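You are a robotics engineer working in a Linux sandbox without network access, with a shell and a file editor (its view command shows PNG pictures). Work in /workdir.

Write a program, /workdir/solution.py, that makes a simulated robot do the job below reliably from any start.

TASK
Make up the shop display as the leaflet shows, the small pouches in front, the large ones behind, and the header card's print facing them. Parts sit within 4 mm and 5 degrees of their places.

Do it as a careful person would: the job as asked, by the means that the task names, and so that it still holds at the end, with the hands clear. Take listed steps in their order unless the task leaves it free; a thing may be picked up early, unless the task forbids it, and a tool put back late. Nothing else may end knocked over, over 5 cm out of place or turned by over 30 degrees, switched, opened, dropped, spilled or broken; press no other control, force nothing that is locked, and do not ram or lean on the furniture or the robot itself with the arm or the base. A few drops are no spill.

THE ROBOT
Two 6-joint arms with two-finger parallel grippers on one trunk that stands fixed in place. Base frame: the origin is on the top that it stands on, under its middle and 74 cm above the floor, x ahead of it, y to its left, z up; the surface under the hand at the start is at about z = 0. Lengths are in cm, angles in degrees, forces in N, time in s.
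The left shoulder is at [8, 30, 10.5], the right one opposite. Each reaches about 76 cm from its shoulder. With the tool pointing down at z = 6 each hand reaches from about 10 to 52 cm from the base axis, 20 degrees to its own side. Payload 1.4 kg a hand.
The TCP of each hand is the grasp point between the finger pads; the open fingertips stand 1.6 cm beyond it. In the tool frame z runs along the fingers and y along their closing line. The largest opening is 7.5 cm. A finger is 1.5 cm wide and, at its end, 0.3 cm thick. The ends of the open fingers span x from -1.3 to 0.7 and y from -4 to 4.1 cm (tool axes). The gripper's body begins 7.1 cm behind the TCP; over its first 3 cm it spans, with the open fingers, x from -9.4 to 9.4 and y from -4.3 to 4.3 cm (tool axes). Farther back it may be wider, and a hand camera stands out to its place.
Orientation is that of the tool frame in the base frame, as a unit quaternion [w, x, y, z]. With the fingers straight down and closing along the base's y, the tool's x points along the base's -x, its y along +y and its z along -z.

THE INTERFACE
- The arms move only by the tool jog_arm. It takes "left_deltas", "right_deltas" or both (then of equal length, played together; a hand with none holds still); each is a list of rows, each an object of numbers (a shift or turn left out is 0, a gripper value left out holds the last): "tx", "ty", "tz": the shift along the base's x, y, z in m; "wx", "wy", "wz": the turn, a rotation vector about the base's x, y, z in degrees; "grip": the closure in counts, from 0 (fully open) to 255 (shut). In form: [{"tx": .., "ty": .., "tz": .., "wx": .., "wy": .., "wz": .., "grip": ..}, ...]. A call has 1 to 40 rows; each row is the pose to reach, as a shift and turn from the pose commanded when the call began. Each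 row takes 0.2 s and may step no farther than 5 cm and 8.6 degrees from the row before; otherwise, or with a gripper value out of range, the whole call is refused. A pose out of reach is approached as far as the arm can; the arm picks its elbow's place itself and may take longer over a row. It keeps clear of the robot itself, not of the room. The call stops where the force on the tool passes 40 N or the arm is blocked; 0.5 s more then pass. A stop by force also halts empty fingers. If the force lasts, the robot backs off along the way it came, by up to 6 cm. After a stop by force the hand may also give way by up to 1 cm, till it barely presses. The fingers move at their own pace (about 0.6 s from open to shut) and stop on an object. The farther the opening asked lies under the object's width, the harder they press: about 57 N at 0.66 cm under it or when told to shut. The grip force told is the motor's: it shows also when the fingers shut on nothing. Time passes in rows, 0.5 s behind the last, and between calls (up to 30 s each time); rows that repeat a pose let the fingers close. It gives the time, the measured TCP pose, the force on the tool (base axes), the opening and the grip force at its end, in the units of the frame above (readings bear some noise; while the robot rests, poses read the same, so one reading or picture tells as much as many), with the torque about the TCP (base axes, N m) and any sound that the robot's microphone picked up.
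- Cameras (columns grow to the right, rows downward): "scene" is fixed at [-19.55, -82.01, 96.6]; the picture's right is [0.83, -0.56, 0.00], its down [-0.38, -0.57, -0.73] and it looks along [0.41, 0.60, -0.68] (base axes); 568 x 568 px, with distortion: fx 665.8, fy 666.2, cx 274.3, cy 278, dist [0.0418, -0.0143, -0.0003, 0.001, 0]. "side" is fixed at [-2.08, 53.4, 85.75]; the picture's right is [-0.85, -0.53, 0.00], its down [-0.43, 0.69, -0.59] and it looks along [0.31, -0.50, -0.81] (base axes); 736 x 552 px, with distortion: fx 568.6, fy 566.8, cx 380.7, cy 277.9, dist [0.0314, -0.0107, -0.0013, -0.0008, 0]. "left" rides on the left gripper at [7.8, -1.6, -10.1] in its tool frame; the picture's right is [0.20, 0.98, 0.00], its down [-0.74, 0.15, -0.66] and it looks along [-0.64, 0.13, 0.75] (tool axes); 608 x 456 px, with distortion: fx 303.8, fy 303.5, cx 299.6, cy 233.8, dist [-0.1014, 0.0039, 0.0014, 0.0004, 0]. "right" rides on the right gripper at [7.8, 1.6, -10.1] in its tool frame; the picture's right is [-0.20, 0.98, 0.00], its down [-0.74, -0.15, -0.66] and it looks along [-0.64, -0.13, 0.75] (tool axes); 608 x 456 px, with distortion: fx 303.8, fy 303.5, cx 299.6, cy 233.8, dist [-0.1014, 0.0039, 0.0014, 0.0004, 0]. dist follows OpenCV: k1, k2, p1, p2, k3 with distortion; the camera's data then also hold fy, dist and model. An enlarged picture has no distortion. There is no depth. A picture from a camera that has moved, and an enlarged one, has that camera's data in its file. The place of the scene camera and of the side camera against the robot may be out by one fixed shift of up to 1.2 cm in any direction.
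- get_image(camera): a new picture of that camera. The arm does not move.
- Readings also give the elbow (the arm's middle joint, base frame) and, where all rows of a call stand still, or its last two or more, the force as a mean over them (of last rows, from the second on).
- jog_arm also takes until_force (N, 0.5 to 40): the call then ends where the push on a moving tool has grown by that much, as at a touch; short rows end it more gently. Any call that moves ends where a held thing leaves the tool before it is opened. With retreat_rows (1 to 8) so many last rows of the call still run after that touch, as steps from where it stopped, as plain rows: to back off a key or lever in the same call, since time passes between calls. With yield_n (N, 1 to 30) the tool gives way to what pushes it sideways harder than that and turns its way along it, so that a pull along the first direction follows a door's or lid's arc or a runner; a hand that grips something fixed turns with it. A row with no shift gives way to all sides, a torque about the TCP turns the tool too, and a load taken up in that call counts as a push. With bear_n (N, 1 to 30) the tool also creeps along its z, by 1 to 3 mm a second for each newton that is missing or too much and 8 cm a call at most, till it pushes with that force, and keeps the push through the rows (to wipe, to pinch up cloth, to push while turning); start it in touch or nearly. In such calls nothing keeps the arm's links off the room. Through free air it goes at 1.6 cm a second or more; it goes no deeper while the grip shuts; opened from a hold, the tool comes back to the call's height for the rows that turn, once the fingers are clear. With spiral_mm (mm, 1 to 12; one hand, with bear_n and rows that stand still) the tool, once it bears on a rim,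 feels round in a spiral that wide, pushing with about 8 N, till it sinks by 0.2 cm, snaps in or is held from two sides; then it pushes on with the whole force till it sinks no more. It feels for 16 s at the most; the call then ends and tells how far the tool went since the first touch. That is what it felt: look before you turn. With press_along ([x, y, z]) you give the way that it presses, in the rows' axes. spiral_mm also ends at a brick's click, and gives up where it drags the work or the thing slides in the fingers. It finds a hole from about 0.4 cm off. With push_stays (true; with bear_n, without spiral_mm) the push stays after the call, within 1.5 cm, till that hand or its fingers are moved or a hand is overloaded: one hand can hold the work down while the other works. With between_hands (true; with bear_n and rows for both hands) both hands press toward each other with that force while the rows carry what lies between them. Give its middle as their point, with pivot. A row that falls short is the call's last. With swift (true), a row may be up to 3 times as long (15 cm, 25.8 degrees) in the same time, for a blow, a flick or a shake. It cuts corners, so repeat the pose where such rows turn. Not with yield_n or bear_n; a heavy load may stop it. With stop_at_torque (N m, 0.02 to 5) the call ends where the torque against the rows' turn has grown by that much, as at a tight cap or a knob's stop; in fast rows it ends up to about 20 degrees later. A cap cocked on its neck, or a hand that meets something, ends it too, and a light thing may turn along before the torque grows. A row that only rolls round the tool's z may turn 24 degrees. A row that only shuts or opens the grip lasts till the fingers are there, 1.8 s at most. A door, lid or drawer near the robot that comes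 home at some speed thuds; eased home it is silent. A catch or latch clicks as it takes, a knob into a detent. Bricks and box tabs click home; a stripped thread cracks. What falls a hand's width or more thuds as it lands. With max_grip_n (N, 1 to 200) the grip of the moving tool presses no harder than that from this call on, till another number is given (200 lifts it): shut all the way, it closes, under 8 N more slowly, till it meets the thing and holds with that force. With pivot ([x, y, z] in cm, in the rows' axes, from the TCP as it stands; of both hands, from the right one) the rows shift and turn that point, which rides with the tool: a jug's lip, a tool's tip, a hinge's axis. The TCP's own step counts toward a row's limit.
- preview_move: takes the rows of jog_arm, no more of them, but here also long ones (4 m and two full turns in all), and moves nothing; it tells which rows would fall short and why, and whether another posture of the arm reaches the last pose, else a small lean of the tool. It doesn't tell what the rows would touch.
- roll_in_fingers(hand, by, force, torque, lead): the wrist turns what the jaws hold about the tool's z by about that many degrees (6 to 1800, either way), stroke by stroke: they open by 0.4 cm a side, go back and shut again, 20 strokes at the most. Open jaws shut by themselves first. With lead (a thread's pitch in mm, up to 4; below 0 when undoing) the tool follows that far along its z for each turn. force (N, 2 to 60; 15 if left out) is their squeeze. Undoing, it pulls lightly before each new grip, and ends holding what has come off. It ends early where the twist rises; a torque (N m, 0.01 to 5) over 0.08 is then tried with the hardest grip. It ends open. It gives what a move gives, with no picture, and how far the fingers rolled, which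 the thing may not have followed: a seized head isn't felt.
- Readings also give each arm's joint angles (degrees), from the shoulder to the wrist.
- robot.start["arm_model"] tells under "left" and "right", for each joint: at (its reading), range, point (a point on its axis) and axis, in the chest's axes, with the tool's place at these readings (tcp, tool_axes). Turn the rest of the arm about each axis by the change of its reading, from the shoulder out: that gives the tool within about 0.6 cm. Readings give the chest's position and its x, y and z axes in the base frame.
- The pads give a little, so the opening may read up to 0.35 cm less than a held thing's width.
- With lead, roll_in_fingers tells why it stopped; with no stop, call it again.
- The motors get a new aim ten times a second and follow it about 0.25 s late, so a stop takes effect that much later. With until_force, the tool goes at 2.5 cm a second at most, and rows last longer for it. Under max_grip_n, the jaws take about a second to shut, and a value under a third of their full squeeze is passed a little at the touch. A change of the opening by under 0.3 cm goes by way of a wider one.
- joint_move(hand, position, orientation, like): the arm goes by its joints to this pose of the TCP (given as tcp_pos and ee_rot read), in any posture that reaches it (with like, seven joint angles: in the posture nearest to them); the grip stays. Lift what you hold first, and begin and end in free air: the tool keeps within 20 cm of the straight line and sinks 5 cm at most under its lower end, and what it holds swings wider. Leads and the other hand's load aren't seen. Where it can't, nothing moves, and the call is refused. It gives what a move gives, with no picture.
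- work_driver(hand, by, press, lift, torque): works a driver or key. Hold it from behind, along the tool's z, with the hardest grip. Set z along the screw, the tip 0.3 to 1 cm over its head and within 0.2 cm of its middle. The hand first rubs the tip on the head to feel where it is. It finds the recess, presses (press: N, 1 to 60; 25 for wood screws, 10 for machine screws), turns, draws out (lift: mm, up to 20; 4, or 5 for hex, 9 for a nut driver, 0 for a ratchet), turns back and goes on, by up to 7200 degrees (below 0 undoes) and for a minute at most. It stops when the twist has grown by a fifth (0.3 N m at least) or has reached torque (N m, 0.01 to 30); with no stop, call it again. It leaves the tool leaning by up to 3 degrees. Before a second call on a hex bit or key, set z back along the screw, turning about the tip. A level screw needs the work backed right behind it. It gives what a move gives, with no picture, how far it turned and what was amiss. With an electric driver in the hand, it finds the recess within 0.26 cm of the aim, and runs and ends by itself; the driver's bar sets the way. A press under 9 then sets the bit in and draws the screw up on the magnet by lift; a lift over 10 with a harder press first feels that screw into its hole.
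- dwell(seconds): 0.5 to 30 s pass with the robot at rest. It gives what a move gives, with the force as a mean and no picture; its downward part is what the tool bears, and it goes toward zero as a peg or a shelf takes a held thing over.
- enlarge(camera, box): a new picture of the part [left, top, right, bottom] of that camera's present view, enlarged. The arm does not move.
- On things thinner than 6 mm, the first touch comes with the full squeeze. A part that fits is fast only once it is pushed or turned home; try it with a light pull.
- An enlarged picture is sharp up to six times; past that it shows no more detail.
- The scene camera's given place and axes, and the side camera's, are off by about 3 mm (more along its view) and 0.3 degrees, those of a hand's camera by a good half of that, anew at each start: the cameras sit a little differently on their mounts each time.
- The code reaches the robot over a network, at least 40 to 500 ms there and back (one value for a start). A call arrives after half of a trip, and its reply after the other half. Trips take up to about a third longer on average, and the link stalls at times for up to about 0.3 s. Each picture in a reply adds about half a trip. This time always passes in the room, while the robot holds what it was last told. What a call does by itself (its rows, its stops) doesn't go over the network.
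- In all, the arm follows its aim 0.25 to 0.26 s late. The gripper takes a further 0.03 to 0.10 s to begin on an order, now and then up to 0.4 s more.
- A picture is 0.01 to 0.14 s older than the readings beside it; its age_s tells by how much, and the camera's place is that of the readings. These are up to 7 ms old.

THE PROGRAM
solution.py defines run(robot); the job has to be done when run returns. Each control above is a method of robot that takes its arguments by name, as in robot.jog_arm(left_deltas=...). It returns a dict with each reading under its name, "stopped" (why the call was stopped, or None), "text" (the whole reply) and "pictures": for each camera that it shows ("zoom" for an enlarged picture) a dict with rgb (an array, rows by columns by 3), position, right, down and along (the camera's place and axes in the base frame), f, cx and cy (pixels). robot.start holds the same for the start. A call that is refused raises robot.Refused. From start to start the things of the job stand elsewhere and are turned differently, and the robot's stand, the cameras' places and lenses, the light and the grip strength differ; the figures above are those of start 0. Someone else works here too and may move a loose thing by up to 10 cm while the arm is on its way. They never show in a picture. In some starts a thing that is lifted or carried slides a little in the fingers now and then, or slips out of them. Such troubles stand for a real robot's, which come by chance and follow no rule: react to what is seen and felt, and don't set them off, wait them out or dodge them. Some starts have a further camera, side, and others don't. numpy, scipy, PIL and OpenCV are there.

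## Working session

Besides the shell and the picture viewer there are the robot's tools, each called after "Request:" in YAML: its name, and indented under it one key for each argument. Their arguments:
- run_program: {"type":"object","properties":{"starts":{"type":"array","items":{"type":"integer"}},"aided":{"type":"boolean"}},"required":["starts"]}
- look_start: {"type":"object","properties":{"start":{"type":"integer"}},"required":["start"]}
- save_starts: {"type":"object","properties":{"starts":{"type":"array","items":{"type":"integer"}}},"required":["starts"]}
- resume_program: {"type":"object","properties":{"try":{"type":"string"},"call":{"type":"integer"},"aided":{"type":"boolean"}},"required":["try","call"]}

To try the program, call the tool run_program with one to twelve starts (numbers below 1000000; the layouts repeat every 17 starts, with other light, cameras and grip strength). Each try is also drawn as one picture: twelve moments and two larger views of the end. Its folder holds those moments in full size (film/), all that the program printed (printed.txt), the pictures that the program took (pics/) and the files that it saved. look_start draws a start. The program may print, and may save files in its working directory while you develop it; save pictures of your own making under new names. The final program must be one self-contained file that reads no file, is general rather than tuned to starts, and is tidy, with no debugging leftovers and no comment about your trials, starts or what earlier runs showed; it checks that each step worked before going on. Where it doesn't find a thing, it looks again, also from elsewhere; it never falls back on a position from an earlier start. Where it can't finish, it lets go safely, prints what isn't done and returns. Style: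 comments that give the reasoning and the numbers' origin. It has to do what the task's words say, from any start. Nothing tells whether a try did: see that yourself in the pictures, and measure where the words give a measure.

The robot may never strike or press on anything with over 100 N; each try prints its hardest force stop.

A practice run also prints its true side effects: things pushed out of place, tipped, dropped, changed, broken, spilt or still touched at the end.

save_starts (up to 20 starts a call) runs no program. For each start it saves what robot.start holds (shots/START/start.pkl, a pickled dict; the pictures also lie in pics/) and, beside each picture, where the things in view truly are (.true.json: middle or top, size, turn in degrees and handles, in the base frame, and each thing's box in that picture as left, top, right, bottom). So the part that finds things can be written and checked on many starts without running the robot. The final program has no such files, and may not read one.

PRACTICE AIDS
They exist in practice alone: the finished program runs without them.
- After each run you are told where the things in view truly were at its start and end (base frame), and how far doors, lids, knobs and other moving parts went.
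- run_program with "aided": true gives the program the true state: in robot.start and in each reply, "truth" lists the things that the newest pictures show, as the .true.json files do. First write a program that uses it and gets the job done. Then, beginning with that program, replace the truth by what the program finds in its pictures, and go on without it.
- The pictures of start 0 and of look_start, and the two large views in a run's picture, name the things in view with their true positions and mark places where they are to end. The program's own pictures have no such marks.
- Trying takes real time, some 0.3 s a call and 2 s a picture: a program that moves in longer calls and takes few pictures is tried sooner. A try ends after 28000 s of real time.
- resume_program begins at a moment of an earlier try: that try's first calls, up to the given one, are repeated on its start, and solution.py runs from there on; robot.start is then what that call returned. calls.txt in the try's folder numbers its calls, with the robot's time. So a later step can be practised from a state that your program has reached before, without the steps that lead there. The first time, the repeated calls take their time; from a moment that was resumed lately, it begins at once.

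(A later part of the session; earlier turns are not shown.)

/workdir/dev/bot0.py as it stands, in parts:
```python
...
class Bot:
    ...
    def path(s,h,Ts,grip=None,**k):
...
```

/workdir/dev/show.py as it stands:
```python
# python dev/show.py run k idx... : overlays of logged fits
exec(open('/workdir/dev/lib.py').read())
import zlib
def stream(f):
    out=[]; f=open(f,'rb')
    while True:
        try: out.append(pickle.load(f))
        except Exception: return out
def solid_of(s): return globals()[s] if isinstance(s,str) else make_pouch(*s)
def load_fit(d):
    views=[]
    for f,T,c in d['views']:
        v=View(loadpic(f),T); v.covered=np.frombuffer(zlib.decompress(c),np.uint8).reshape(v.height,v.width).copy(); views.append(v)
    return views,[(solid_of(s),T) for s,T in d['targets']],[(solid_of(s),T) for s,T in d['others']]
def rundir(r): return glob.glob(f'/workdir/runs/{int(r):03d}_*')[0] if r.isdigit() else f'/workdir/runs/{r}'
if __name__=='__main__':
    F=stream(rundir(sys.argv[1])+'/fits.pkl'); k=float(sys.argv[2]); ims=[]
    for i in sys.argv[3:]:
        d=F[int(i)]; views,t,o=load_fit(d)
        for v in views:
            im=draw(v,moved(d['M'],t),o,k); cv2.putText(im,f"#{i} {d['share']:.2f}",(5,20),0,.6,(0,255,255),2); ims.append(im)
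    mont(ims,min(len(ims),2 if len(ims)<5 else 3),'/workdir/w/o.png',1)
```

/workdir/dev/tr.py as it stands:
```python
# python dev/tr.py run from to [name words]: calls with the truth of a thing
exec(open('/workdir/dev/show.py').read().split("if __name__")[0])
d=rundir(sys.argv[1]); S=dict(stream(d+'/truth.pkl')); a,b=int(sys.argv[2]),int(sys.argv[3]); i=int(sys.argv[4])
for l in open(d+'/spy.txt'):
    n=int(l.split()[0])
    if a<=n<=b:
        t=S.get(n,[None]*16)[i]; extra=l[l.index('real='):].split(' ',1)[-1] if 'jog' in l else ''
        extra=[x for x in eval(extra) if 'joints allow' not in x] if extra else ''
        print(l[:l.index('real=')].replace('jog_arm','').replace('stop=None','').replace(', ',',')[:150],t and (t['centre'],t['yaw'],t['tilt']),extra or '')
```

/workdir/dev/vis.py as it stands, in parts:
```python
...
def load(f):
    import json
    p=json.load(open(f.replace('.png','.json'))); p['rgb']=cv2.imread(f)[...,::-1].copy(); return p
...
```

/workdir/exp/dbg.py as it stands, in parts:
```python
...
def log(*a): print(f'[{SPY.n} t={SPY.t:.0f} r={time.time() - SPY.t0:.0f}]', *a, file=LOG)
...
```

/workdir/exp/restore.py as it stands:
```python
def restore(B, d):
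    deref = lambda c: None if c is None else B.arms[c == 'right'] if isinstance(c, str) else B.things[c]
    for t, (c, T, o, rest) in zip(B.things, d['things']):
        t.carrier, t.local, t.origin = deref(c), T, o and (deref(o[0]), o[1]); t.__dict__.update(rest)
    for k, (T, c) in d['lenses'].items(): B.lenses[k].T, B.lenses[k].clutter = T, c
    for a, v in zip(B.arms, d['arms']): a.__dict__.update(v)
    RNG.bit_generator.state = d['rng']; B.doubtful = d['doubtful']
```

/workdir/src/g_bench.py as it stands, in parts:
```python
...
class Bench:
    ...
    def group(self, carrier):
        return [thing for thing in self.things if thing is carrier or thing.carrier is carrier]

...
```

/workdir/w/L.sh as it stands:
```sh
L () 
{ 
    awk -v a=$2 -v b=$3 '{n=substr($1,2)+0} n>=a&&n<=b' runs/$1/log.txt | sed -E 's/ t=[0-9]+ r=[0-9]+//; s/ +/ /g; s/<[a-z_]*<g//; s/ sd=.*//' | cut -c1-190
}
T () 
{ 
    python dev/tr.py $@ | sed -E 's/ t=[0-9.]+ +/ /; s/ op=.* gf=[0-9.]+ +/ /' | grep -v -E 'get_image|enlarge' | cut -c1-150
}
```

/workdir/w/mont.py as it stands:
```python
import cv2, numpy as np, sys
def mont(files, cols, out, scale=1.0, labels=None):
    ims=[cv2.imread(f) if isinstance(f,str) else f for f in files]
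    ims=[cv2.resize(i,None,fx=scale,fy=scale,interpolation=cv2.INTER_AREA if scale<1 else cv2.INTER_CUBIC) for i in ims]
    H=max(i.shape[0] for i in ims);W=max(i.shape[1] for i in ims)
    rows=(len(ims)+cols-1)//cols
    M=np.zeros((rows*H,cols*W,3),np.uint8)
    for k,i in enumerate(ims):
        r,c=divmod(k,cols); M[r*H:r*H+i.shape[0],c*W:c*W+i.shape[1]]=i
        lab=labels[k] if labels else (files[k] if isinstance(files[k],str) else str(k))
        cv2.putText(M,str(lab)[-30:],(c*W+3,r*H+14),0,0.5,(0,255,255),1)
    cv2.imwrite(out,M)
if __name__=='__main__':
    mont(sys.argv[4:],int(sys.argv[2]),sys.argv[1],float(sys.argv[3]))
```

```bash
cd /workdir && grep 'TRUTH' runs/030_*/log.txt | sed -E 's/runs.030_start//; s/.log.txt//; s/ r=[0-9]+//' | cut -c1-170 | head -80; grep OFFSETS runs/030_*/log.txt | sed -E "s/runs.030_start//; s/.log.txt.*OFFSETS//; s/'//g"
```

```text
151:[564 t=858] ** TRUTH small orange pouch [25.8, 31.5, 4.2] -> [26.3, 25.1, 4.2] yaw -80.0 24.0 tilt 0 0
151:[564 t=858] ** TRUTH small red pouch [26.3, 25.1, 4.2] -> [26.9, 18.7, 4.2] yaw 24.0 -167.0 tilt 0 0
151:[564 t=858] ** TRUTH small green pouch [26.9, 18.7, 4.2] -> [27.4, 12.3, 4.2] yaw -167.0 -66.0 tilt 0 0
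151:[564 t=858] ** TRUTH medium blue pouch [27.4, 12.3, 4.2] -> [32.1, 32.0, 5.1] yaw -66.0 -76.0 tilt 0 0
151:[564 t=858] ** TRUTH medium orange pouch [32.1, 32.0, 5.1] -> [32.6, 25.7, 5.1] yaw -76.0 -132.0 tilt 0 0
151:[564 t=858] ** TRUTH medium red pouch [32.6, 25.7, 5.1] -> [33.1, 19.5, 5.1] yaw -132.0 -89.0 tilt 0 0
151:[564 t=858] ** TRUTH medium green pouch [33.1, 19.5, 5.1] -> [38.3, 2.7, 4.5] yaw -89.0 -90.0 tilt 0 0
151:[564 t=858] ** TRUTH large blue pouch [38.3, 2.7, 4.5] -> [39.0, -5.9, 5.4] yaw -90.0 -83.0 tilt 0 0
151:[564 t=858] ** TRUTH large orange pouch [39.0, -5.9, 5.4] -> [46.3, -19.2, 5.4] yaw -83.0 -76.0 tilt 0 0
151:[565 t=858] ** TRUTH small blue pouch [26.3, 25.1, 4.2] -> [25.8, 31.5, 4.2] yaw 24.0 -80.0 tilt 0 0
151:[565 t=858] ** TRUTH small orange pouch [26.9, 18.7, 4.2] -> [26.3, 25.1, 4.2] yaw -167.0 24.0 tilt 0 0
151:[565 t=858] ** TRUTH small red pouch [27.4, 12.3, 4.2] -> [26.9, 18.7, 4.2] yaw -66.0 -167.0 tilt 0 0
151:[565 t=858] ** TRUTH small green pouch [32.1, 32.0, 5.1] -> [27.4, 12.3, 4.2] yaw -76.0 -66.0 tilt 0 0
151:[565 t=858] ** TRUTH medium blue pouch [32.6, 25.7, 5.1] -> [32.1, 32.0, 5.1] yaw -132.0 -76.0 tilt 0 0
151:[565 t=858] ** TRUTH medium orange pouch [33.1, 19.5, 5.1] -> [32.6, 25.7, 5.1] yaw -89.0 -132.0 tilt 0 0
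151:[565 t=858] ** TRUTH medium red pouch [38.3, 2.7, 4.5] -> [33.1, 19.5, 5.1] yaw -90.0 -89.0 tilt 0 0
151:[565 t=858] ** TRUTH medium green pouch [39.0, -5.9, 5.4] -> [38.3, 2.7, 4.5] yaw -83.0 -90.0 tilt 0 0
151:[565 t=858] ** TRUTH large blue pouch [46.3, -19.2, 5.4] -> [39.0, -5.9, 5.4] yaw -76.0 -83.0 tilt 0 0
151:[794 t=1260] ** TRUTH header card [38.0, 54.9, 9.0] -> [37.0, 54.6, 9.0] yaw -71.0 -71.0 tilt 5 3
153:[409 t=668] ** TRUTH small blue pouch [20.6, -36.2, 3.6] -> [16.9, -30.0, 3.6] yaw -84.0 -89.0 tilt 0 0
153:[547 t=902] ** TRUTH long divider [33.0, -2.3, 2.5] -> [33.6, 4.0, 2.5] yaw 175.0 -5.0 tilt 0 0
153:[547 t=902] ** TRUTH header card [33.6, 4.0, 2.5] -> [37.6, 31.2, 9.0] yaw -5.0 -90.0 tilt 0 5
153:[547 t=902] ** TRUTH small blue pouch [37.6, 31.2, 9.0] -> [23.1, -4.7, 4.2] yaw -90.0 -94.0 tilt 5 0
153:[547 t=902] ** TRUTH small orange pouch [23.1, -4.7, 4.2] -> [29.6, -5.2, 4.2] yaw -94.0 -44.0 tilt 0 0
153:[547 t=902] ** TRUTH small green pouch [29.6, -5.2, 4.2] -> [42.3, -6.2, 4.2] yaw -44.0 -8.0 tilt 0 0
153:[547 t=902] ** TRUTH medium blue pouch [36.0, -5.8, 4.2] -> [31.4, -36.8, 4.5] yaw -175.0 -81.0 tilt 0 0
153:[547 t=902] ** TRUTH medium orange pouch [42.3, -6.2, 4.2] -> [32.8, -18.9, 4.5] yaw -8.0 -77.0 tilt 0 0
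153:[547 t=902] ** TRUTH medium red pouch [31.4, -36.8, 4.5] -> [43.9, -36.1, 4.5] yaw -81.0 -74.0 tilt 0 0
153:[547 t=902] ** TRUTH medium green pouch [32.8, -18.9, 4.5] -> [40.7, -18.0, 4.5] yaw -77.0 -87.0 tilt 0 0
153:[547 t=902] ** TRUTH large blue pouch [43.9, -36.1, 4.5] -> [38.7, -25.7, 5.4] yaw -74.0 -87.0 tilt 0 0
153:[547 t=902] ** TRUTH large orange pouch [40.7, -18.0, 4.5] -> [59.9, -31.1, 5.4] yaw -87.0 134.0 tilt 0 0
153:[547 t=902] ** TRUTH large red pouch [38.7, -25.7, 5.4] -> [48.8, -19.4, 5.4] yaw -87.0 -102.0 tilt 0 0
153:[556 t=922] ** TRUTH long divider [33.6, 4.0, 2.5] -> [33.0, -2.3, 2.5] yaw -5.0 175.0 tilt 0 0
153:[556 t=922] ** TRUTH long divider [37.6, 31.2, 9.0] -> [33.6, 4.0, 2.5] yaw -90.0 -5.0 tilt 5 0
153:[556 t=922] ** TRUTH header card [23.1, -4.7, 4.2] -> [37.6, 31.2, 9.0] yaw -94.0 -90.0 tilt 0 5
153:[556 t=922] ** TRUTH small blue pouch [29.6, -5.2, 4.2] -> [23.1, -4.7, 4.2] yaw -44.0 -94.0 tilt 0 0
153:[556 t=922] ** TRUTH small orange pouch [42.3, -6.2, 4.2] -> [29.6, -5.2, 4.2] yaw -8.0 -44.0 tilt 0 0
153:[556 t=922] ** TRUTH small green pouch [32.8, -18.9, 4.5] -> [42.3, -6.2, 4.2] yaw -77.0 -8.0 tilt 0 0
153:[556 t=922] ** TRUTH medium blue pouch [43.9, -36.1, 4.5] -> [23.8, 1.7, 11.6] yaw -74.0 -55.0 tilt 0 0
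153:[556 t=922] ** TRUTH medium orange pouch [40.7, -18.0, 4.5] -> [32.8, -18.9, 4.5] yaw -87.0 -77.0 tilt 0 0
153:[556 t=922] ** TRUTH medium red pouch [38.7, -25.7, 5.4] -> [43.9, -36.1, 4.5] yaw -87.0 -74.0 tilt 0 0
153:[556 t=922] ** TRUTH medium green pouch [59.9, -31.1, 5.4] -> [40.7, -18.0, 4.5] yaw 134.0 -87.0 tilt 0 0
153:[556 t=922] ** TRUTH large blue pouch [48.8, -19.4, 5.4] -> [38.7, -25.7, 5.4] yaw -102.0 -87.0 tilt 0 0
153:[575 t=946] ** TRUTH medium orange pouch [23.7, 1.7, 5.1] -> [32.8, -18.9, 4.5] yaw -55.0 -77.0 tilt 0 0
153:[575 t=946] ** TRUTH medium red pouch [32.8, -18.9, 4.5] -> [43.9, -36.1, 4.5] yaw -77.0 -74.0 tilt 0 0
153:[575 t=946] ** TRUTH medium green pouch [43.9, -36.1, 4.5] -> [40.7, -18.0, 4.5] yaw -74.0 -87.0 tilt 0 0
153:[575 t=946] ** TRUTH large blue pouch [40.7, -18.0, 4.5] -> [38.7, -25.7, 5.4] yaw -87.0 -87.0 tilt 0 0
153:[575 t=946] ** TRUTH large orange pouch [38.7, -25.7, 5.4] -> [59.9, -31.1, 5.4] yaw -87.0 134.0 tilt 0 0
153:[584 t=964] ** TRUTH medium orange pouch [43.9, -36.1, 4.5] -> [30.1, 1.3, 11.2] yaw -74.0 -36.0 tilt 0 1
153:[584 t=964] ** TRUTH medium red pouch [40.7, -18.0, 4.5] -> [43.9, -36.1, 4.5] yaw -87.0 -74.0 tilt 0 0
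153:[584 t=964] ** TRUTH medium green pouch [38.7, -25.7, 5.4] -> [40.7, -18.0, 4.5] yaw -87.0 -87.0 tilt 0 0
153:[584 t=964] ** TRUTH large blue pouch [59.9, -31.1, 5.4] -> [38.7, -25.7, 5.4] yaw 134.0 -87.0 tilt 0 0
153:[603 t=990] ** TRUTH small green pouch [36.0, -5.8, 4.2] -> [42.3, -6.2, 4.2] yaw -175.0 -8.0 tilt 0 0
153:[603 t=990] ** TRUTH medium blue pouch [42.3, -6.2, 4.2] -> [23.7, 1.7, 5.1] yaw -8.0 -55.0 tilt 0 0
153:[603 t=990] ** TRUTH medium orange pouch [23.7, 1.7, 5.1] -> [30.1, 1.2, 5.1] yaw -55.0 -36.0 tilt 0 0
153:[603 t=990] ** TRUTH medium red pouch [30.1, 1.2, 5.1] -> [43.9, -36.1, 4.5] yaw -36.0 -74.0 tilt 0 0
153:[603 t=990] ** TRUTH medium green pouch [43.9, -36.1, 4.5] -> [40.7, -18.0, 4.5] yaw -74.0 -87.0 tilt 0 0
153:[603 t=990] ** TRUTH large blue pouch [40.7, -18.0, 4.5] -> [38.7, -25.7, 5.4] yaw -87.0 -87.0 tilt 0 0
153:[603 t=990] ** TRUTH large orange pouch [38.7, -25.7, 5.4] -> [59.9, -31.1, 5.4] yaw -87.0 134.0 tilt 0 0
153:[617 t=1016] ** TRUTH small red pouch [42.3, -6.2, 4.2] -> [36.0, -5.8, 4.2] yaw -8.0 -175.0 tilt 0 0
153:[617 t=1016] ** TRUTH small green pouch [23.7, 1.7, 5.1] -> [42.3, -6.2, 4.2] yaw -55.0 -8.0 tilt 0 0
153:[617 t=1016] ** TRUTH medium blue pouch [30.1, 1.2, 5.1] -> [23.7, 1.7, 5.1] yaw -36.0 -55.0 tilt 0 0
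153:[617 t=1016] ** TRUTH medium red pouch [40.7, -18.0, 4.5] -> [36.4, 0.5, 5.5] yaw -87.0 -19.0 tilt 0 0
153:[617 t=1016] ** TRUTH medium green pouch [38.7, -25.7, 5.4] -> [40.7, -18.0, 4.5] yaw -87.0 -87.0 tilt 0 0
153:[617 t=1016] ** TRUTH large blue pouch [59.9, -31.1, 5.4] -> [38.7, -25.7, 5.4] yaw 134.0 -87.0 tilt 0 0
153:[634 t=1038] ** TRUTH medium orange pouch [23.7, 1.7, 5.1] -> [30.1, 1.2, 5.1] yaw -55.0 -36.0 tilt 0 0
153:[634 t=1038] ** TRUTH medium red pouch [30.1, 1.2, 5.1] -> [36.5, 0.6, 5.1] yaw -36.0 -19.0 tilt 0 0
153:[634 t=1038] ** TRUTH medium green pouch [36.5, 0.6, 5.1] -> [40.7, -18.0, 4.5] yaw -19.0 -87.0 tilt 0 0
153:[634 t=1038] ** TRUTH large blue pouch [40.7, -18.0, 4.5] -> [38.7, -25.7, 5.4] yaw -87.0 -87.0 tilt 0 0
153:[634 t=1038] ** TRUTH large orange pouch [38.7, -25.7, 5.4] -> [59.9, -31.1, 5.4] yaw -87.0 134.0 tilt 0 0
153:[675 t=1094] ** TRUTH small orange pouch [23.1, -4.7, 4.2] -> [29.6, -5.2, 4.2] yaw -94.0 -44.0 tilt 0 0
153:[675 t=1094] ** TRUTH small red pouch [29.6, -5.2, 4.2] -> [36.0, -5.8, 4.2] yaw -44.0 -175.0 tilt 0 0
153:[675 t=1094] ** TRUTH small green pouch [36.0, -5.8, 4.2] -> [42.3, -6.2, 4.2] yaw -175.0 -8.0 tilt 0 0
153:[675 t=1094] ** TRUTH medium orange pouch [42.3, -6.2, 4.2] -> [30.1, 1.2, 5.1] yaw -8.0 -36.0 tilt 0 0
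153:[675 t=1094] ** TRUTH medium red pouch [30.1, 1.2, 5.1] -> [36.5, 0.6, 5.1] yaw -36.0 -19.0 tilt 0 0
153:[675 t=1094] ** TRUTH medium green pouch [36.5, 0.6, 5.1] -> [42.9, 0.1, 5.1] yaw -19.0 -77.0 tilt 0 0
153:[675 t=1094] ** TRUTH large blue pouch [42.9, 0.1, 5.1] -> [38.7, -25.7, 5.4] yaw -77.0 -87.0 tilt 0 0
153:[675 t=1094] ** TRUTH large orange pouch [38.7, -25.7, 5.4] -> [59.9, -31.1, 5.4] yaw -87.0 134.0 tilt 0 0
153:[675 t=1094] ** TRUTH large red pouch [59.9, -31.1, 5.4] -> [48.8, -19.4, 5.4] yaw 134.0 -102.0 tilt 0 0
153:[685 t=1113] ** TRUTH medium blue pouch [30.1, 1.2, 5.1] -> [23.7, 1.7, 5.1] yaw -36.0 -55.0 tilt 0 0
151 [0.03, 0.03, 0.01, 0.03, 0.02, 0.08, 0.08, 0.17, 0.08, 0.10, 0.06, 0.05, 0.08, 0.13, 0.10, 0.21, 0.18, 0.19]
153 [0.02, 0.04, 0.01, 0.04, 0.05, 0.16, 0.07, 0.07, 0.07, 0.03, 0.02, 0.03, 0.08, 0.13, 0.05, 0.12, 0.03, 0.05]
157 [0.02, 0.02, 0.02, 0.03, 0.04, 0.10, 0.04, 0.08, 0.03, 0.04, 0.10, 0.03, 0.04, 0.01, 0.12, 0.10, 0.03, 0.03]
161 [0.04, 0.04, 0.02, 0.03, 0.04, 0.05, 0.01, 0.09, 0.08, 0.12, 0.11, 0.02, 0.13, 0.13, 0.17, 0.12, 0.10, 0.14]
162 [0.02, 0.03, 0.02, 0.05, 0.02, 0.10, 0.02, 0.03, 0.05, 0.05, 0.10, 0.12, 0.12, 0.04, 0.15, 0.04, 0.08, 0.19]
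163 [0.04, 0.06, 0.01, 0.05, 0.04, 0.14, 0.08, 0.08, 0.09, 0.09, 0.03, 0.04, 0.06, 0.08, 0.07, 0.09, 0.10, 0.18]
164 [0.04, 0.03, 0.06, 0.07, 0.04, 0.06, 0.09, 0.03, 0.05, 0.06, 0.14, 0.06, 0.05, 0.06, 0.10, 0.11, 0.17, 0.20]
165 [0.02, 0.04, 0.07, 0.01, 0.03, 0.15, 0.10, 0.16, 0.09, 0.10, 0.15, 0.10, 0.10, 0.19, 0.10, 0.03, 0.07, 0.24]
166 [0.01, 0.03, 0.02, 0.05, 0.04, 0.09, 0.04, 0.09, 0.03, 0.13, 0.05, 0.03, 0.06, 0.03, 0.05, 0.10, 0.05, 0.15]
453 [0.00, 0.04, 0.03, 0.04, 0.04, 0.09, 0.02, 0.10, 0.05, 0.08, 0.03, 0.08, 0.13, 0.08, 0.11, 0.03, 0.11, 0.22]
465 [0.01, 0.02, 0.02, 0.05, 0.06, 0.08, 0.07, 0.11, 0.14, 0.07, 0.11, 0.08, 0.14, 0.06, 0.08, 0.09, 0.14, 0.21]
470 [0.04, 0.04, 0.03, 0.02, 0.05, 0.02, 0.03, 0.08, 0.10, 0.13, 0.08, 0.13, 0.10, 0.15, 0.02, 0.06, 0.08, 0.02]
```

```bash
cd /workdir && . w/L.sh; L 030_start470 448 458 | grep -v settle | head -40; L 030_start470 493 497 | grep -v settle | head -16;  L 030_start470 619 621 | grep -v settle | head -12; cat dev/g1.py | head -40
```

```text
[450] fit#336 fitted<follow_up<views_of_tray TRAY views=1 share=0.83 worst=0.83 n=724 x=[-0.07 -0.03 -0.09 -0.08 0.04 0.09]
[450] fit#337 inspect<confirm<move (7.1, 7) views=1 share=0.94 worst=0.86 n=49 x=[ 0.02 0.03 -0. 0. 0. -0. ]
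[450] fit#338 inspect<confirm<move (7.1, 7) views=1 share=0.92 worst=0.82 n=48 x=[ 0.01 0.05 0.01 0.17 0.2 -0. ]
[450] OFFSET small green pouch 0.11 [-0.1 -0.04 0. ]
[450] CHECKPOINT 450
[450] === MOVE medium blue pouch
[450] > move medium blue pouch
[450] > plan medium blue pouch
[450] > make_room medium blue pouch Plan(1.1 right grip=[0. 0. 6.9] 24 + [0. 0.] [150. 0.] None)
[450] > give_way left 1.50
[450] > fetch medium blue pouch Plan(1.1 right grip=[0. 0. 6.9] 24 + [0. 0.] [150. 0.] None)
[452] > glance
[453] news 0
[454] fit#339 sight (7.1, 4) views=1 share=0.05 worst=0.09 n=3 x=[ 0.96 1. 0.1 -0.02 0.02 -0. ]
[454] fit#340 sight (8.9, 4) views=1 share=0.07 worst=0.09 n=5 x=[ 0.65 1.1 0.12 -0.04 0.03 0. ]
[454] fit#341 sight (10.7, 4) views=1 share=0.11 worst=0.10 n=8 x=[-0.54 -0.46 -0.08 0.03 -0.05 0. ]
[454] fit#342 sight (7.1, 4) views=1 share=0.23 worst=0.15 n=14 x=[ 0.65 1.83 0.47 -0. 0.01 -0. ]
[454] fit#343 sight (8.9, 4) views=1 share=0.16 worst=0.12 n=9 x=[-0.1 1.3 -0.1 -0.02 -0. 0. ]
[454] fit#344 sight (10.7, 4) views=1 share=0.45 worst=0.35 n=26 x=[-1.3 2.41 -0.43 -0.06 -0.05 -0. ]
[454] !! fetch Surprise("the medium blue pouch isn't where it was") 
[454] > get_clear
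[456] > survey
[458] > overview
[493] > glance
[494] news 0
[495] ** TRUTH small orange pouch [23.6, 10.5, 4.2] -> [24.0, 4.1, 4.2] yaw -88.0 131.0 tilt 0 0
[495] ** TRUTH small red pouch [24.0, 4.1, 4.2] -> [24.5, -2.3, 4.2] yaw 131.0 -62.0 tilt 0 0
[495] ** TRUTH small green pouch [24.5, -2.3, 4.2] -> [24.9, -8.6, 4.2] yaw -62.0 131.0 tilt 0 0
[495] ** TRUTH medium blue pouch [24.9, -8.6, 4.2] -> [29.8, 10.9, 5.1] yaw 131.0 50.0 tilt 0 0
[495] ** TRUTH medium orange pouch [29.8, 10.9, 5.1] -> [31.9, -19.5, 4.5] yaw 50.0 -85.0 tilt 0 0
[495] ** TRUTH medium red pouch [31.9, -19.5, 4.5] -> [38.9, -38.5, 4.5] yaw -85.0 -92.0 tilt 0 0
[495] ** TRUTH medium green pouch [38.9, -38.5, 4.5] -> [40.3, -17.3, 4.5] yaw -92.0 -116.0 tilt 0 0
[495] ** TRUTH large blue pouch [40.3, -17.3, 4.5] -> [39.4, -26.1, 5.4] yaw -116.0 -92.0 tilt 0 0
[495] ** TRUTH large orange pouch [39.4, -26.1, 5.4] -> [54.7, -28.6, 5.4] yaw -92.0 160.0 tilt 0 0
[495] fit#387 sight (7.1, 5) views=1 share=0.27 worst=0.17 n=15 x=[-0.54 -0.98 -0.04 0.01 -0.02 0. ]
[495] fit#388 sight (8.9, 5) views=1 share=0.23 worst=0.21 n=18 x=[ 0.84 -1.44 0.16 -0. 0.04 0. ]
[495] fit#389 sight (10.7, 5) views=1 share=0.18 worst=0.20 n=14 x=[-0.37 -1.03 -0.03 0.01 -0.03 0. ]
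[495] fit#390 sight (7.1, 5) views=1 share=0.24 worst=0.21 n=14 x=[-0.48 -1.04 0.27 0.02 -0.01 0. ]
[495] fit#391 sight (8.9, 5) views=1 share=0.24 worst=0.26 n=19 x=[ 0.82 -1.43 0.34 -0.02 0.03 0. ]
[619] news 0
[620] fit#480 sight (7.1, 5) views=1 share=0.06 worst=0.11 n=3 x=[-0.04 0.1 -0.01 -0. -0. -0. ]
[620] fit#481 sight (8.9, 5) views=1 share=0.09 worst=0.11 n=6 x=[-0.11 0.13 -0.03 0.01 -0.01 -0. ]
[620] fit#482 sight (10.7, 5) views=1 share=0.05 worst=0.06 n=4 x=[ 0.34 0.68 -0.01 0. -0.01 -0. ]
[620] fit#483 sight (7.1, 5) views=1 share=0.17 worst=0.16 n=6 x=[-0.55 0.42 -0.36 0.01 -0.02 -0. ]
[620] fit#484 sight (8.9, 5) views=1 share=0.08 worst=0.09 n=5 x=[-0.08 0.1 -0.06 0. -0. -0. ]
[620] fit#485 sight (10.7, 5) views=1 share=0.06 worst=0.09 n=5 x=[ 0.08 -0. 0.09 0. 0.01 -0. ]
[620] !! fetch Surprise("the large orange pouch isn't where it was") 
[620] > get_clear
exec(open('/workdir/dev/lib.py').read())
leaf=pickle.load(open('w/leaf.pkl','rb'))
class Fake:
    def __init__(s,n): s.start=pickle.load(open(f'/workdir/shots/{n}/start.pkl','rb'))
def setup(s):
    H=Handler(Fake(s)); tr=json.load(open(f'shots/{s}/pics/000_scene.true.json'))['things']; tray,rack,pouches=true_things(tr)
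    H.tray.put(tray); H.rack.put(rack); H.leaflet.put(leaf[s])
    views=[H.cover(View(H.robot.start['pictures'][c])) for c in H.lenses]
    for p,(so,T) in zip(H.pouches,pouches): p.put(T)
    sv=Survey(views); rest=H.pouches[9:]
    for p,(g,x) in zip(rest,find_pouches(sv,sv.layer(H.but(rest)),TABLE_PLACES['pouch'],[p.solid for p in rest])):
        p.put(shift(*x))
        if g<20: print('weak',p.name,g,x)
    return H
if __name__=='__main__':
  for s in map(int,sys.argv[1:]):
    H=setup(s); out=[]; t=time.time()
    for th in H.cards[3:5]+H.cards[:3]+H.pouches+H.cards[5:]:
        for k in range(3):
            try: p=H.plan(th)
            except Trouble as e: out.append('XXXX'); th.put(H.tray.pose@th.goal,H.tray); break
            tilt=np.arctan2(abs(p.grip[0,2]),-p.grip[2,2])/DEG
            out.append(f'{p.arm.hand[0].upper()}{tilt:.0f}:{p.cost:.1f}'+('>' if p.place is not None else '')+(f'({p.grip[0,3]:.0f},{p.grip[2,3]:.0f})' if th.solid is HEADER else ''))
            th.put(H.target(th,p),H.tray if p.place is None else None)
            if p.place is None: break
    print(s,' '.join(out),f'{time.time()-t:.0f}s')
```

```bash
cd /workdir && ls runs/030_start470/ck | sort -n | tr '\n' ' '; echo; cat dev/ck.py; python - <<'E'
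exec(open('/workdir/dev/ck.py').read().split("if __name__")[0])
import glob,os
ns=sorted(int(os.path.basename(f)[:-4]) for f in glob.glob('/workdir/runs/030_start470/ck/*.pkl'))
for n in [ns[0],450,*[k for k in ns if 455<k<=625][:7]]:
    d=pickle.load(open(f'/workdir/runs/030_start470/ck/{n}.pkl','rb'))
    print(n,[None if t[1] is None else ('T' if t[0]==0 else tuple(np.round(t[1][:2,3],1).tolist())) for t in d['things'][9:]], np.round(d['things'][0][1][:2,3],1))
E
```

```text
51.pkl 109.pkl 160.pkl 218.pkl 278.pkl 338.pkl 369.pkl 396.pkl 420.pkl 450.pkl 462.pkl 491.pkl 505.pkl 530.pkl 558.pkl 588.pkl 616.pkl 630.pkl 660.pkl 690.pkl 717.pkl 752.pkl 813.pkl 
exec(open('/workdir/dev/show.py').read().split("if __name__")[0])
exec(open('/workdir/exp/restore.py').read())
class Still:
    def __init__(s,start): s.start=start
def bench_at(r,n=None):
    fs=sorted(glob.glob(rundir(r)+'/ck/*.pkl'),key=lambda f:int(os.path.basename(f)[:-4]))
    d=pickle.load(open(fs[-1] if n is None else rundir(r)+f'/ck/{n}.pkl','rb')); B=Worker(Still(pickle.load(open(d['start'],'rb')))); restore(B,d)
    return BTraceback (most recent call last):
  File "<stdin>", line 1, in <module>
  File "<string>", line 1
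    exec(open('/workdir/dev/show.py').read().split("
                                                   ^
SyntaxError: unterminated string literal (detected at line 1)
```

```bash
cd /workdir && python - <<'E'
exec(open('/workdir/dev/ck.py').read())
for n in [51,450,462,491,505,616,630]:
    d=pickle.load(open(f'/workdir/runs/030_start470/ck/{n}.pkl','rb'))
    print(n,[None if t[1] is None else ('T' if t[0]==0 else tuple(np.round(t[1][:2,3],1).tolist())) for t in d['things'][9:]], np.round(d['things'][0][1][:2,3],1))
E
. w/L.sh; L 030_start470 0 51 | grep -v -E 'settle|register' | head -40; ls runs/030_start470/my | head -30 | tr '\n' ' '
```

```text
51 [(15.6, -22.6), (32.1, -26.8), (24.9, -17.2), (24.3, -28.0), (41.4, -27.7), (31.8, -18.4), (38.7, -37.6), (49.8, -32.5), (30.6, -32.5), (54.9, -27.7), (49.8, -14.2), (38.1, -14.5)] [30.8  2.2]
450 ['T', 'T', 'T', 'T', (41.4, -27.7), (31.8, -18.4), (38.7, -37.6), (49.8, -32.5), (30.6, -32.5), (54.9, -27.7), (49.8, -14.2), (38.1, -14.5)] [30.7  2.1]
462 ['T', 'T', 'T', 'T', (32.4, -35.5), (59.1, -28.0), (39.0, -37.9), (40.5, -16.3), (39.6, -25.3), (30.3, -16.6), (50.4, -13.6), (47.4, -29.8)] [30.8  2.2]
491 ['T', 'T', 'T', 'T', 'T', (59.1, -28.0), (39.0, -37.9), (40.5, -16.3), (39.6, -25.3), (30.3, -16.6), (50.4, -13.6), (47.4, -29.8)] [30.6  2.4]
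505 ['T', 'T', 'T', 'T', 'T', (31.8, -18.7), (38.7, -37.6), (40.2, -16.3), (39.6, -25.3), (63.0, -31.0), (49.5, -13.9), (47.7, -29.5)] [30.8  2.2]
616 ['T', 'T', 'T', 'T', 'T', 'T', 'T', 'T', 'T', (63.0, -31.0), (49.5, -13.9), (47.7, -29.5)] [30.8  2.4]
630 ['T', 'T', 'T', 'T', 'T', 'T', 'T', 'T', 'T', (56.1, -28.0), (49.8, -13.9), (47.4, -29.8)] [30.8  2.2]
[0] > survey
[0] > get_ready
[1] > locate_leaflet 
[6] > locate_leaflet 
[6] > overview
[9] > locate_leaflet 
[9] > locate_tray 
[10] > overview
[13] ** TRUTH small green pouch [24.9, -18.0, 3.6] -> [24.3, -28.7, 3.6] yaw -111.0 -68.0 tilt 0 0
[13] ** TRUTH medium blue pouch [24.3, -28.7, 3.6] -> [32.4, -36.0, 4.5] yaw -68.0 -75.0 tilt 0 0
[13] ** TRUTH medium orange pouch [32.4, -36.0, 4.5] -> [31.9, -19.5, 4.5] yaw -75.0 -85.0 tilt 0 0
[13] ** TRUTH medium red pouch [31.9, -19.5, 4.5] -> [38.9, -38.5, 4.5] yaw -85.0 -92.0 tilt 0 0
[13] ** TRUTH medium green pouch [38.9, -38.5, 4.5] -> [40.3, -17.3, 4.5] yaw -92.0 -116.0 tilt 0 0
[13] ** TRUTH large blue pouch [40.3, -17.3, 4.5] -> [39.4, -26.1, 5.4] yaw -116.0 -92.0 tilt 0 0
[13] ** TRUTH large orange pouch [39.4, -26.1, 5.4] -> [54.7, -28.6, 5.4] yaw -92.0 160.0 tilt 0 0
[14] > locate_rack 
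[14] > locate_pouches 
[14] news 0
[14] > calibrate left
[16] ** TRUTH small red pouch [24.3, -28.7, 3.6] -> [24.9, -18.0, 3.6] yaw -68.0 -111.0 tilt 0 0
[16] ** TRUTH small green pouch [32.4, -36.0, 4.5] -> [24.3, -28.7, 3.6] yaw -75.0 -68.0 tilt 0 0
[16] ** TRUTH medium blue pouch [31.9, -19.5, 4.5] -> [32.4, -36.0, 4.5] yaw -85.0 -75.0 tilt 0 0
[16] ** TRUTH medium orange pouch [38.9, -38.5, 4.5] -> [31.9, -19.5, 4.5] yaw -92.0 -85.0 tilt 0 0
[16] ** TRUTH medium red pouch [40.3, -17.3, 4.5] -> [38.9, -38.5, 4.5] yaw -116.0 -92.0 tilt 0 0
[16] ** TRUTH medium green pouch [39.4, -26.1, 5.4] -> [40.3, -17.3, 4.5] yaw -92.0 -116.0 tilt 0 0
[16] ** TRUTH large blue pouch [54.7, -28.6, 5.4] -> [39.4, -26.1, 5.4] yaw 160.0 -92.0 tilt 0 0
[16] fit#42 calibrate<g<survey TRAY views=1 share=0.71 worst=0.63 n=284 x=[ 0.01 0.01 0.01 -0.02 -0.06 0.07]
[18] fit#45 calibrate<g<survey TRAY views=1 share=0.56 worst=0.44 n=248 x=[-0.01 0. 0. -0. -0.06 -0.01]
[20] fit#48 calibrate<g<survey TRAY views=1 share=0.61 worst=0.45 n=209 x=[-0. 0.01 0.01 -0.02 -0.02 0.01]
[22] fit#51 calibrate<g<survey TRAY views=1 share=0.70 worst=0.58 n=267 x=[ 0.02 0. 0.01 -0.01 -0.06 0.08]
[24] fit#54 calibrate<g<survey TRAY views=1 share=0.60 worst=0.50 n=303 x=[ 0.06 0. -0.01 0.02 -0.15 0.01]
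[27] fit#57 calibrate<g<survey TRAY views=1 share=0.58 worst=0.47 n=235 x=[-0.01 -0. -0. 0. 0.01 0.01]
[29] fit#60 calibrate<g<survey TRAY views=1 share=0.61 worst=0.48 n=216 x=[ 0. 0. -0. -0.01 -0. 0.01]
[31] fit#63 calibrate<g<survey TRAY views=1 share=0.66 worst=0.59 n=304 x=[-0. 0. 0.01 0.05 -0.06 -0.06]
[32] > glance
[33] news 0
[33] > calibrate right
[35] fit#66 calibrate<g<survey TRAY views=1 share=0.76 worst=0.69 n=294 x=[ 0.05 0.01 0. 0.01 -0.07 -0.04]
[37] fit#69 calibrate<g<survey TRAY views=1 share=0.56 worst=0.42 n=168 x=[ 0.01 -0. -0. 0.01 -0.02 -0.03]
[39] fit#72 calibrate<g<survey TRAY views=1 share=0.64 worst=0.54 n=276 x=[-0.02 -0. -0.01 0. -0.02 0.02]
0000_left.json 0000_left.png 0000_right.json 0000_right.png 0000_scene.json 0000_scene.png 0000_side.json 0000_side.png 0001_scene.json 0001_scene.png 0006_scene.json 0006_scene.png 0009_scene.json 0009_scene.png 0010_zoom.json 0010_zoom.png 0013_scene.json 0013_scene.png 0014_zoom.json 0014_zoom.png 0016_left.json 0016_left.png 0018_left.json 0018_left.png 0020_left.json 0020_left.png 0022_left.json 0022_left.png 0024_left.json 0024_left.png 
```

```bash
cd /workdir && python w/mont.py w/o.png 2 1.2 runs/030_start470/my/0009_scene.png runs/030_start470/my/0013_scene.png
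```

```text
(no output)
```

View /workdir/w/o.png

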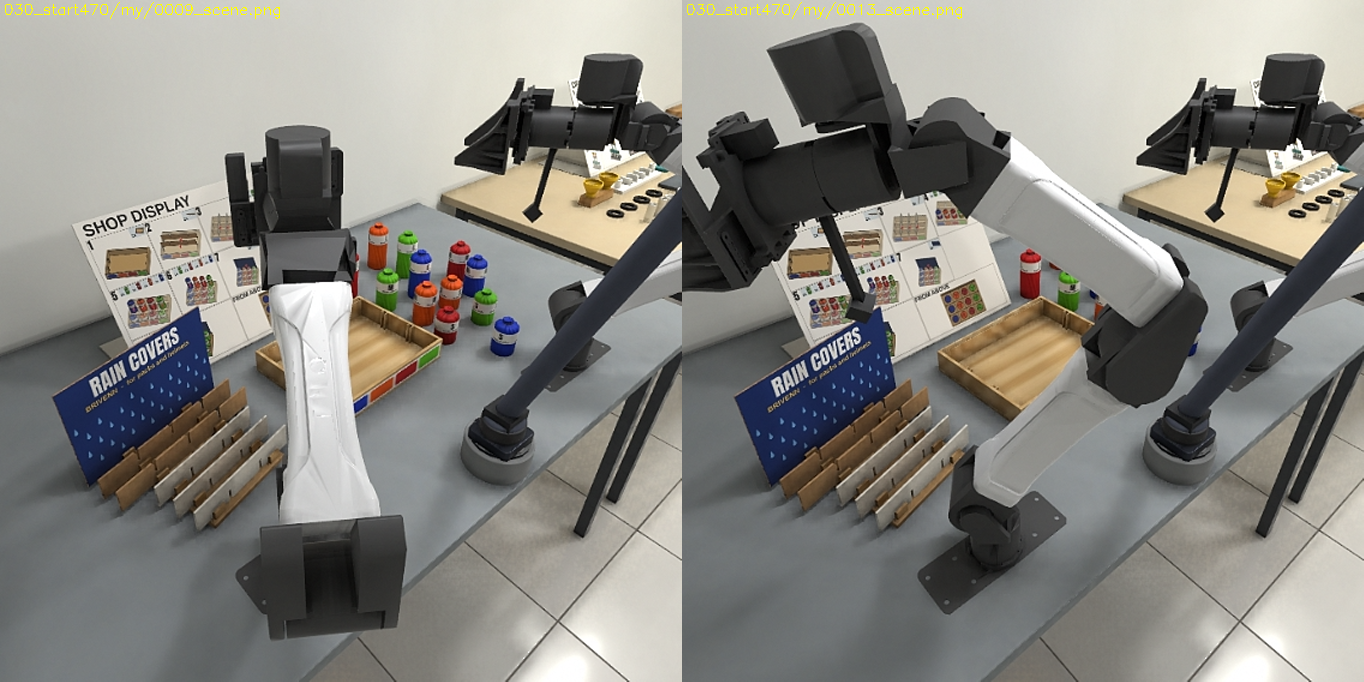

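```bash
cd /workdir && cat dev/lib.py | head -40; cat > dev/lay.py <<'E'
# full truth per layout -> w/layouts.pkl
import json,glob,pickle,collections,numpy as np
L=collections.defaultdict(dict)
for f in glob.glob('/workdir/shots/*/pics/*.true.json'):
    n=int(f.split('/')[3]); T=json.load(open(f))['things']
    for t in T:
        if 'divider' not in t['name']: L[n%17].setdefault(t['name'],[]).append((*t['centre'],t['yaw']))
out={}
for l in sorted(L):
    out[l]={k:np.median(v,0) for k,v in L[l].items()}
    sp=max(np.ptp(np.array(v)[:,:2],axis=0).max() for v in L[l].values())
    print(l,len(out[l]),'spread',round(sp,1),'tray',out[l]['display tray'][[0,1,3]],'header',out[l]['header card'][[0,1,3]],[k for k in out[l] if 'pouch' not in k and k not in('display tray','header card')],
      'pouch x',min(v[0] for k,v in out[l].items() if 'pouch' in k),max(v[0] for k,v in out[l].items() if 'pouch' in k),'y',min(v[1] for k,v in out[l].items() if 'pouch' in k),max(v[1] for k,v in out[l].items() if 'pouch' in k))
pickle.dump(out,open('/workdir/w/layouts.pkl','wb'))
E
python dev/lay.py; python - <<'E'
import pickle,numpy as np
l=pickle.load(open('/workdir/w/leaf.pkl','rb'))
print([(k,round(T[0,3]),round(T[1,3]),round(np.degrees(np.arctan2(T[1,0],T[0,0])))) for k,T in l.items() if k<17])
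E
```

```text
import os
os.environ['OMP_NUM_THREADS']='1'; os.environ['OPENBLAS_NUM_THREADS']='1'
import glob,pickle,json,time,sys
sys.path.insert(0,'/workdir')
for f in sorted(glob.glob('/workdir/src/*.py')): exec(compile(open(f).read(),f,'exec'))
from w.mont import mont
np.set_printoptions(precision=3,suppress=True,linewidth=200)
def loadpic(f):
    p=json.load(open(f.replace('.png','.json'))); p['rgb']=cv2.imread(f)[...,::-1].copy(); return p
def rT(r,h): return pose(Rotation.from_quat(np.roll(r[h+'_ee_rot'],-1)).as_matrix(),r[h+'_tcp_pos'])
def draw(view,targets,others=(),k=1):
    im=view.rgb[...,::-1].copy(); im[view.covered>0]=im[view.covered>0]*.7+(70,0,0)
    im=cv2.resize(im,None,fx=k,fy=k,interpolation=cv2.INTER_CUBIC); e=Edges(view,targets,others) if len(targets) else ()
    if len(e):
        r,ok=e.match(3)
        for p,a,b in zip(e.pixels,r,ok):
            cv2.circle(im,tuple(np.rint(((p+.5)*k-.5)*8).astype(int)),7,(0,255,0) if b and abs(a)<1 else (255,0,255),-1,cv2.LINE_AA,3)
    return im
def tpose(t): return planar(*t['centre'][:2],t['yaw']*DEG)
def true_things(tr):
    tray=tpose(tr[0]); rack=tpose(tr[3])@shift(0,1.8,0); col={v:k for k,v in COLOURS.items()}
    return tray,rack,[(make_pouch(round(t["size"][2]-.1,1),col[t['name'].split()[1]]),planar(*t['centre'][:2])) for t in tr[7:]]
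0 11 spread 0.0 tray [33.4  1.2 -5. ] header [ 37.3  31.2 -90. ] [] pouch x 14.1 43.9 y -36.8 -15.2
1 11 spread 0.1 tray [30.4 11.6 92. ] header [ 37.7  40.3 -88. ] [] pouch x 21.3 40.6 y -27.1 -6.6
2 11 spread 0.0 tray [ 31.9  12.6 -96. ] header [ 44.7  47.7 -73. ] [] pouch x 13.3 41.0 y -28.7 0.8
3 11 spread 0.0 tray [  31.7   10.  -175. ] header [ 37.6  42.5 -93. ] [] pouch x 15.6 47.9 y -28.0 -6.3
4 11 spread 0.0 tray [ 28.6  23.7 179. ] header [  32.2   50.8 -115. ] [] pouch x 14.3 48.0 y -15.1 8.5
5 11 spread 1.1 tray [ 33.9   7.4 -87. ] header [ 35.15  42.15 -74.  ] [] pouch x 11.1 43.6 y -31.9 -3.0
6 11 spread 0.0 tray [ 30.3   2.8 -94. ] header [ 37.2  32.4 -81. ] [] pouch x 14.1 41.2 y -36.1 -10.5
7 11 spread 0.0 tray [ 36.   20.6 -47. ] header [  66.4   35.7 -142. ] [] pouch x 3.9 30.2 y -12.3 13.2
8 11 spread 0.0 tray [ 32.5   0.8 -91. ] header [ 37.4  35.  -73. ] [] pouch x 16.1 41.5 y -38.6 -17.0
9 11 spread 0.0 tray [30.8  4.2 -7. ] header [ 34.4  31.4 -88. ] [] pouch x 14.6 43.5 y -37.5 -12.5
10 11 spread 0.0 tray [  29.5    5.8 -163. ] header [ 33.8  41.9 -82. ] [] pouch x 8.8 35.4 y -32.5 -5.9
11 12 spread 0.0 tray [ 30.9   1.3 -86. ] header [ 37.2  36.4 -74. ] [] pouch x 15.6 54.7 y -38.5 -17.3
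12 11 spread 0.0 tray [ 31.    1.7 154. ] header [ 36.1  33.3 -77. ] [] pouch x 15.5 46.7 y -38.2 -18.3
13 11 spread 0.0 tray [ 38.2  20.7 -89. ] header [ 27.9  56.9 -58. ] [] pouch x 14.2 40.4 y -15.8 9.4
14 11 spread 0.0 tray [27.7 20.8  9. ] header [  31.1   48.1 -111. ] [] pouch x 14.8 40.5 y -16.5 3.0
15 11 spread 0.0 tray [ 33.2  22.5 -85. ] header [ 37.8  54.9 -71. ] [] pouch x 13.5 39.1 y -18.0 3.9
16 11 spread 0.0 tray [  31.8   12.4 -166. ] header [ 45.5  46.  -83. ] [] pouch x 12.4 48.9 y -26.7 -6.6
[(0, 53, 8, 2), (1, 51, 21, -3), (2, 53, 16, 1), (3, 52, 12, -1), (4, 45, 31, 3), (5, 50, 12, 1), (6, 50, 8, 11), (7, 54, 7, -45), (8, 48, 8, 0), (9, 53, 1, 0), (10, 49, 8, 1), (11, 46, 12, 3), (12, 52, 8, -2), (13, 52, 26, -1), (14, 49, 27, 1), (15, 47, 33, -3), (16, 52, 20, 1)]
```

```bash
cd /workdir && python - <<'E'
import glob,re,numpy as np
for f in sorted(glob.glob('runs/0[23]*/log.txt')):
    out=[]
    for l in open(f):
        m=re.search(r'^\[(\d+) .*MEASURED (.*?) (True|False) \[(.*)\]',l)
        if m:
            d=np.array(m.group(4).split(),float)
            if np.hypot(d[0],d[2])>0.55 or abs(d[4])>3.5: out.append(f"{m.group(1)}:{''.join(w[:2] for w in m.group(2).split())}({d[0]:.1f},{d[2]:.1f},{d[4]:.0f})")
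        if 'STOPPED' in l: out.append(l.strip()[-60:])
    if out: print(f[5:17],' '.join(out)[:260])
E
```

```text
022_start105 63:lodi1(0.2,0.3,-5) 825:heca(0.6,0.1,-0)
022_start113 66:lodi1(0.2,0.2,5)
022_start114 678:laorpo(0.0,-0.6,-0) 704:larepo(0.2,-0.6,-0)
022_start115 344:smblpo(-0.2,-0.5,1) 772:lagrpo(0.2,0.7,-0)
022_start116 335:smblpo(0.1,-0.9,1) 363:smorpo(0.4,-0.8,1) 388:smrepo(-0.1,-0.6,1) 433:smgrpo(0.1,-0.7,-0) 581:meorpo(0.2,-0.7,0) 707:merepo(0.1,-0.6,-1) 734:megrpo(0.1,-0.7,1) 761:lablpo(0.2,-0.8,-1) 867:larepo(0.2,-0.8,-1) 892:lagrpo(0.1,-1.1,1)
022_start122 125:lodi2(0.6,-0.1,-0)
022_start123 153:lodi2(0.6,-0.1,-0) 368:smblpo(0.2,-0.5,-1)
022_start126 698:laorpo(0.5,0.3,-0) ng left the tool; the commanded pose is now the measured one 851:heca(-0.7,0.4,-3)
023_start136 88:lodi1(-0.6,0.1,0)
023_start137 756:heca(0.2,-0.6,-0)
023_start140 119:lodi2(0.1,0.3,5) 813:larepo(0.3,-0.4,15)
023_start141  after the stop); the commanded pose is now the measured one
023_start143 63:lodi1(0.1,0.3,8)
023_start149 817:heca(-0.0,-1.1,0)
023_start150 762:heca(-1.0,0.1,1)
024_start154 69:lodi1(0.1,0.1,-4)
024_start157 216:lodi1(0.6,0.0,0) 220:lodi1(-0.8,-0.2,-0) 261:lodi2(0.1,0.2,5)
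030_start151 131:lodi2(-0.2,-0.1,4)
030_start153 742:larepo(0.5,0.8,0)
030_start157 130:lodi2(0.2,0.2,6)
030_start465 799:heca(-0.1,0.1,-4)
```

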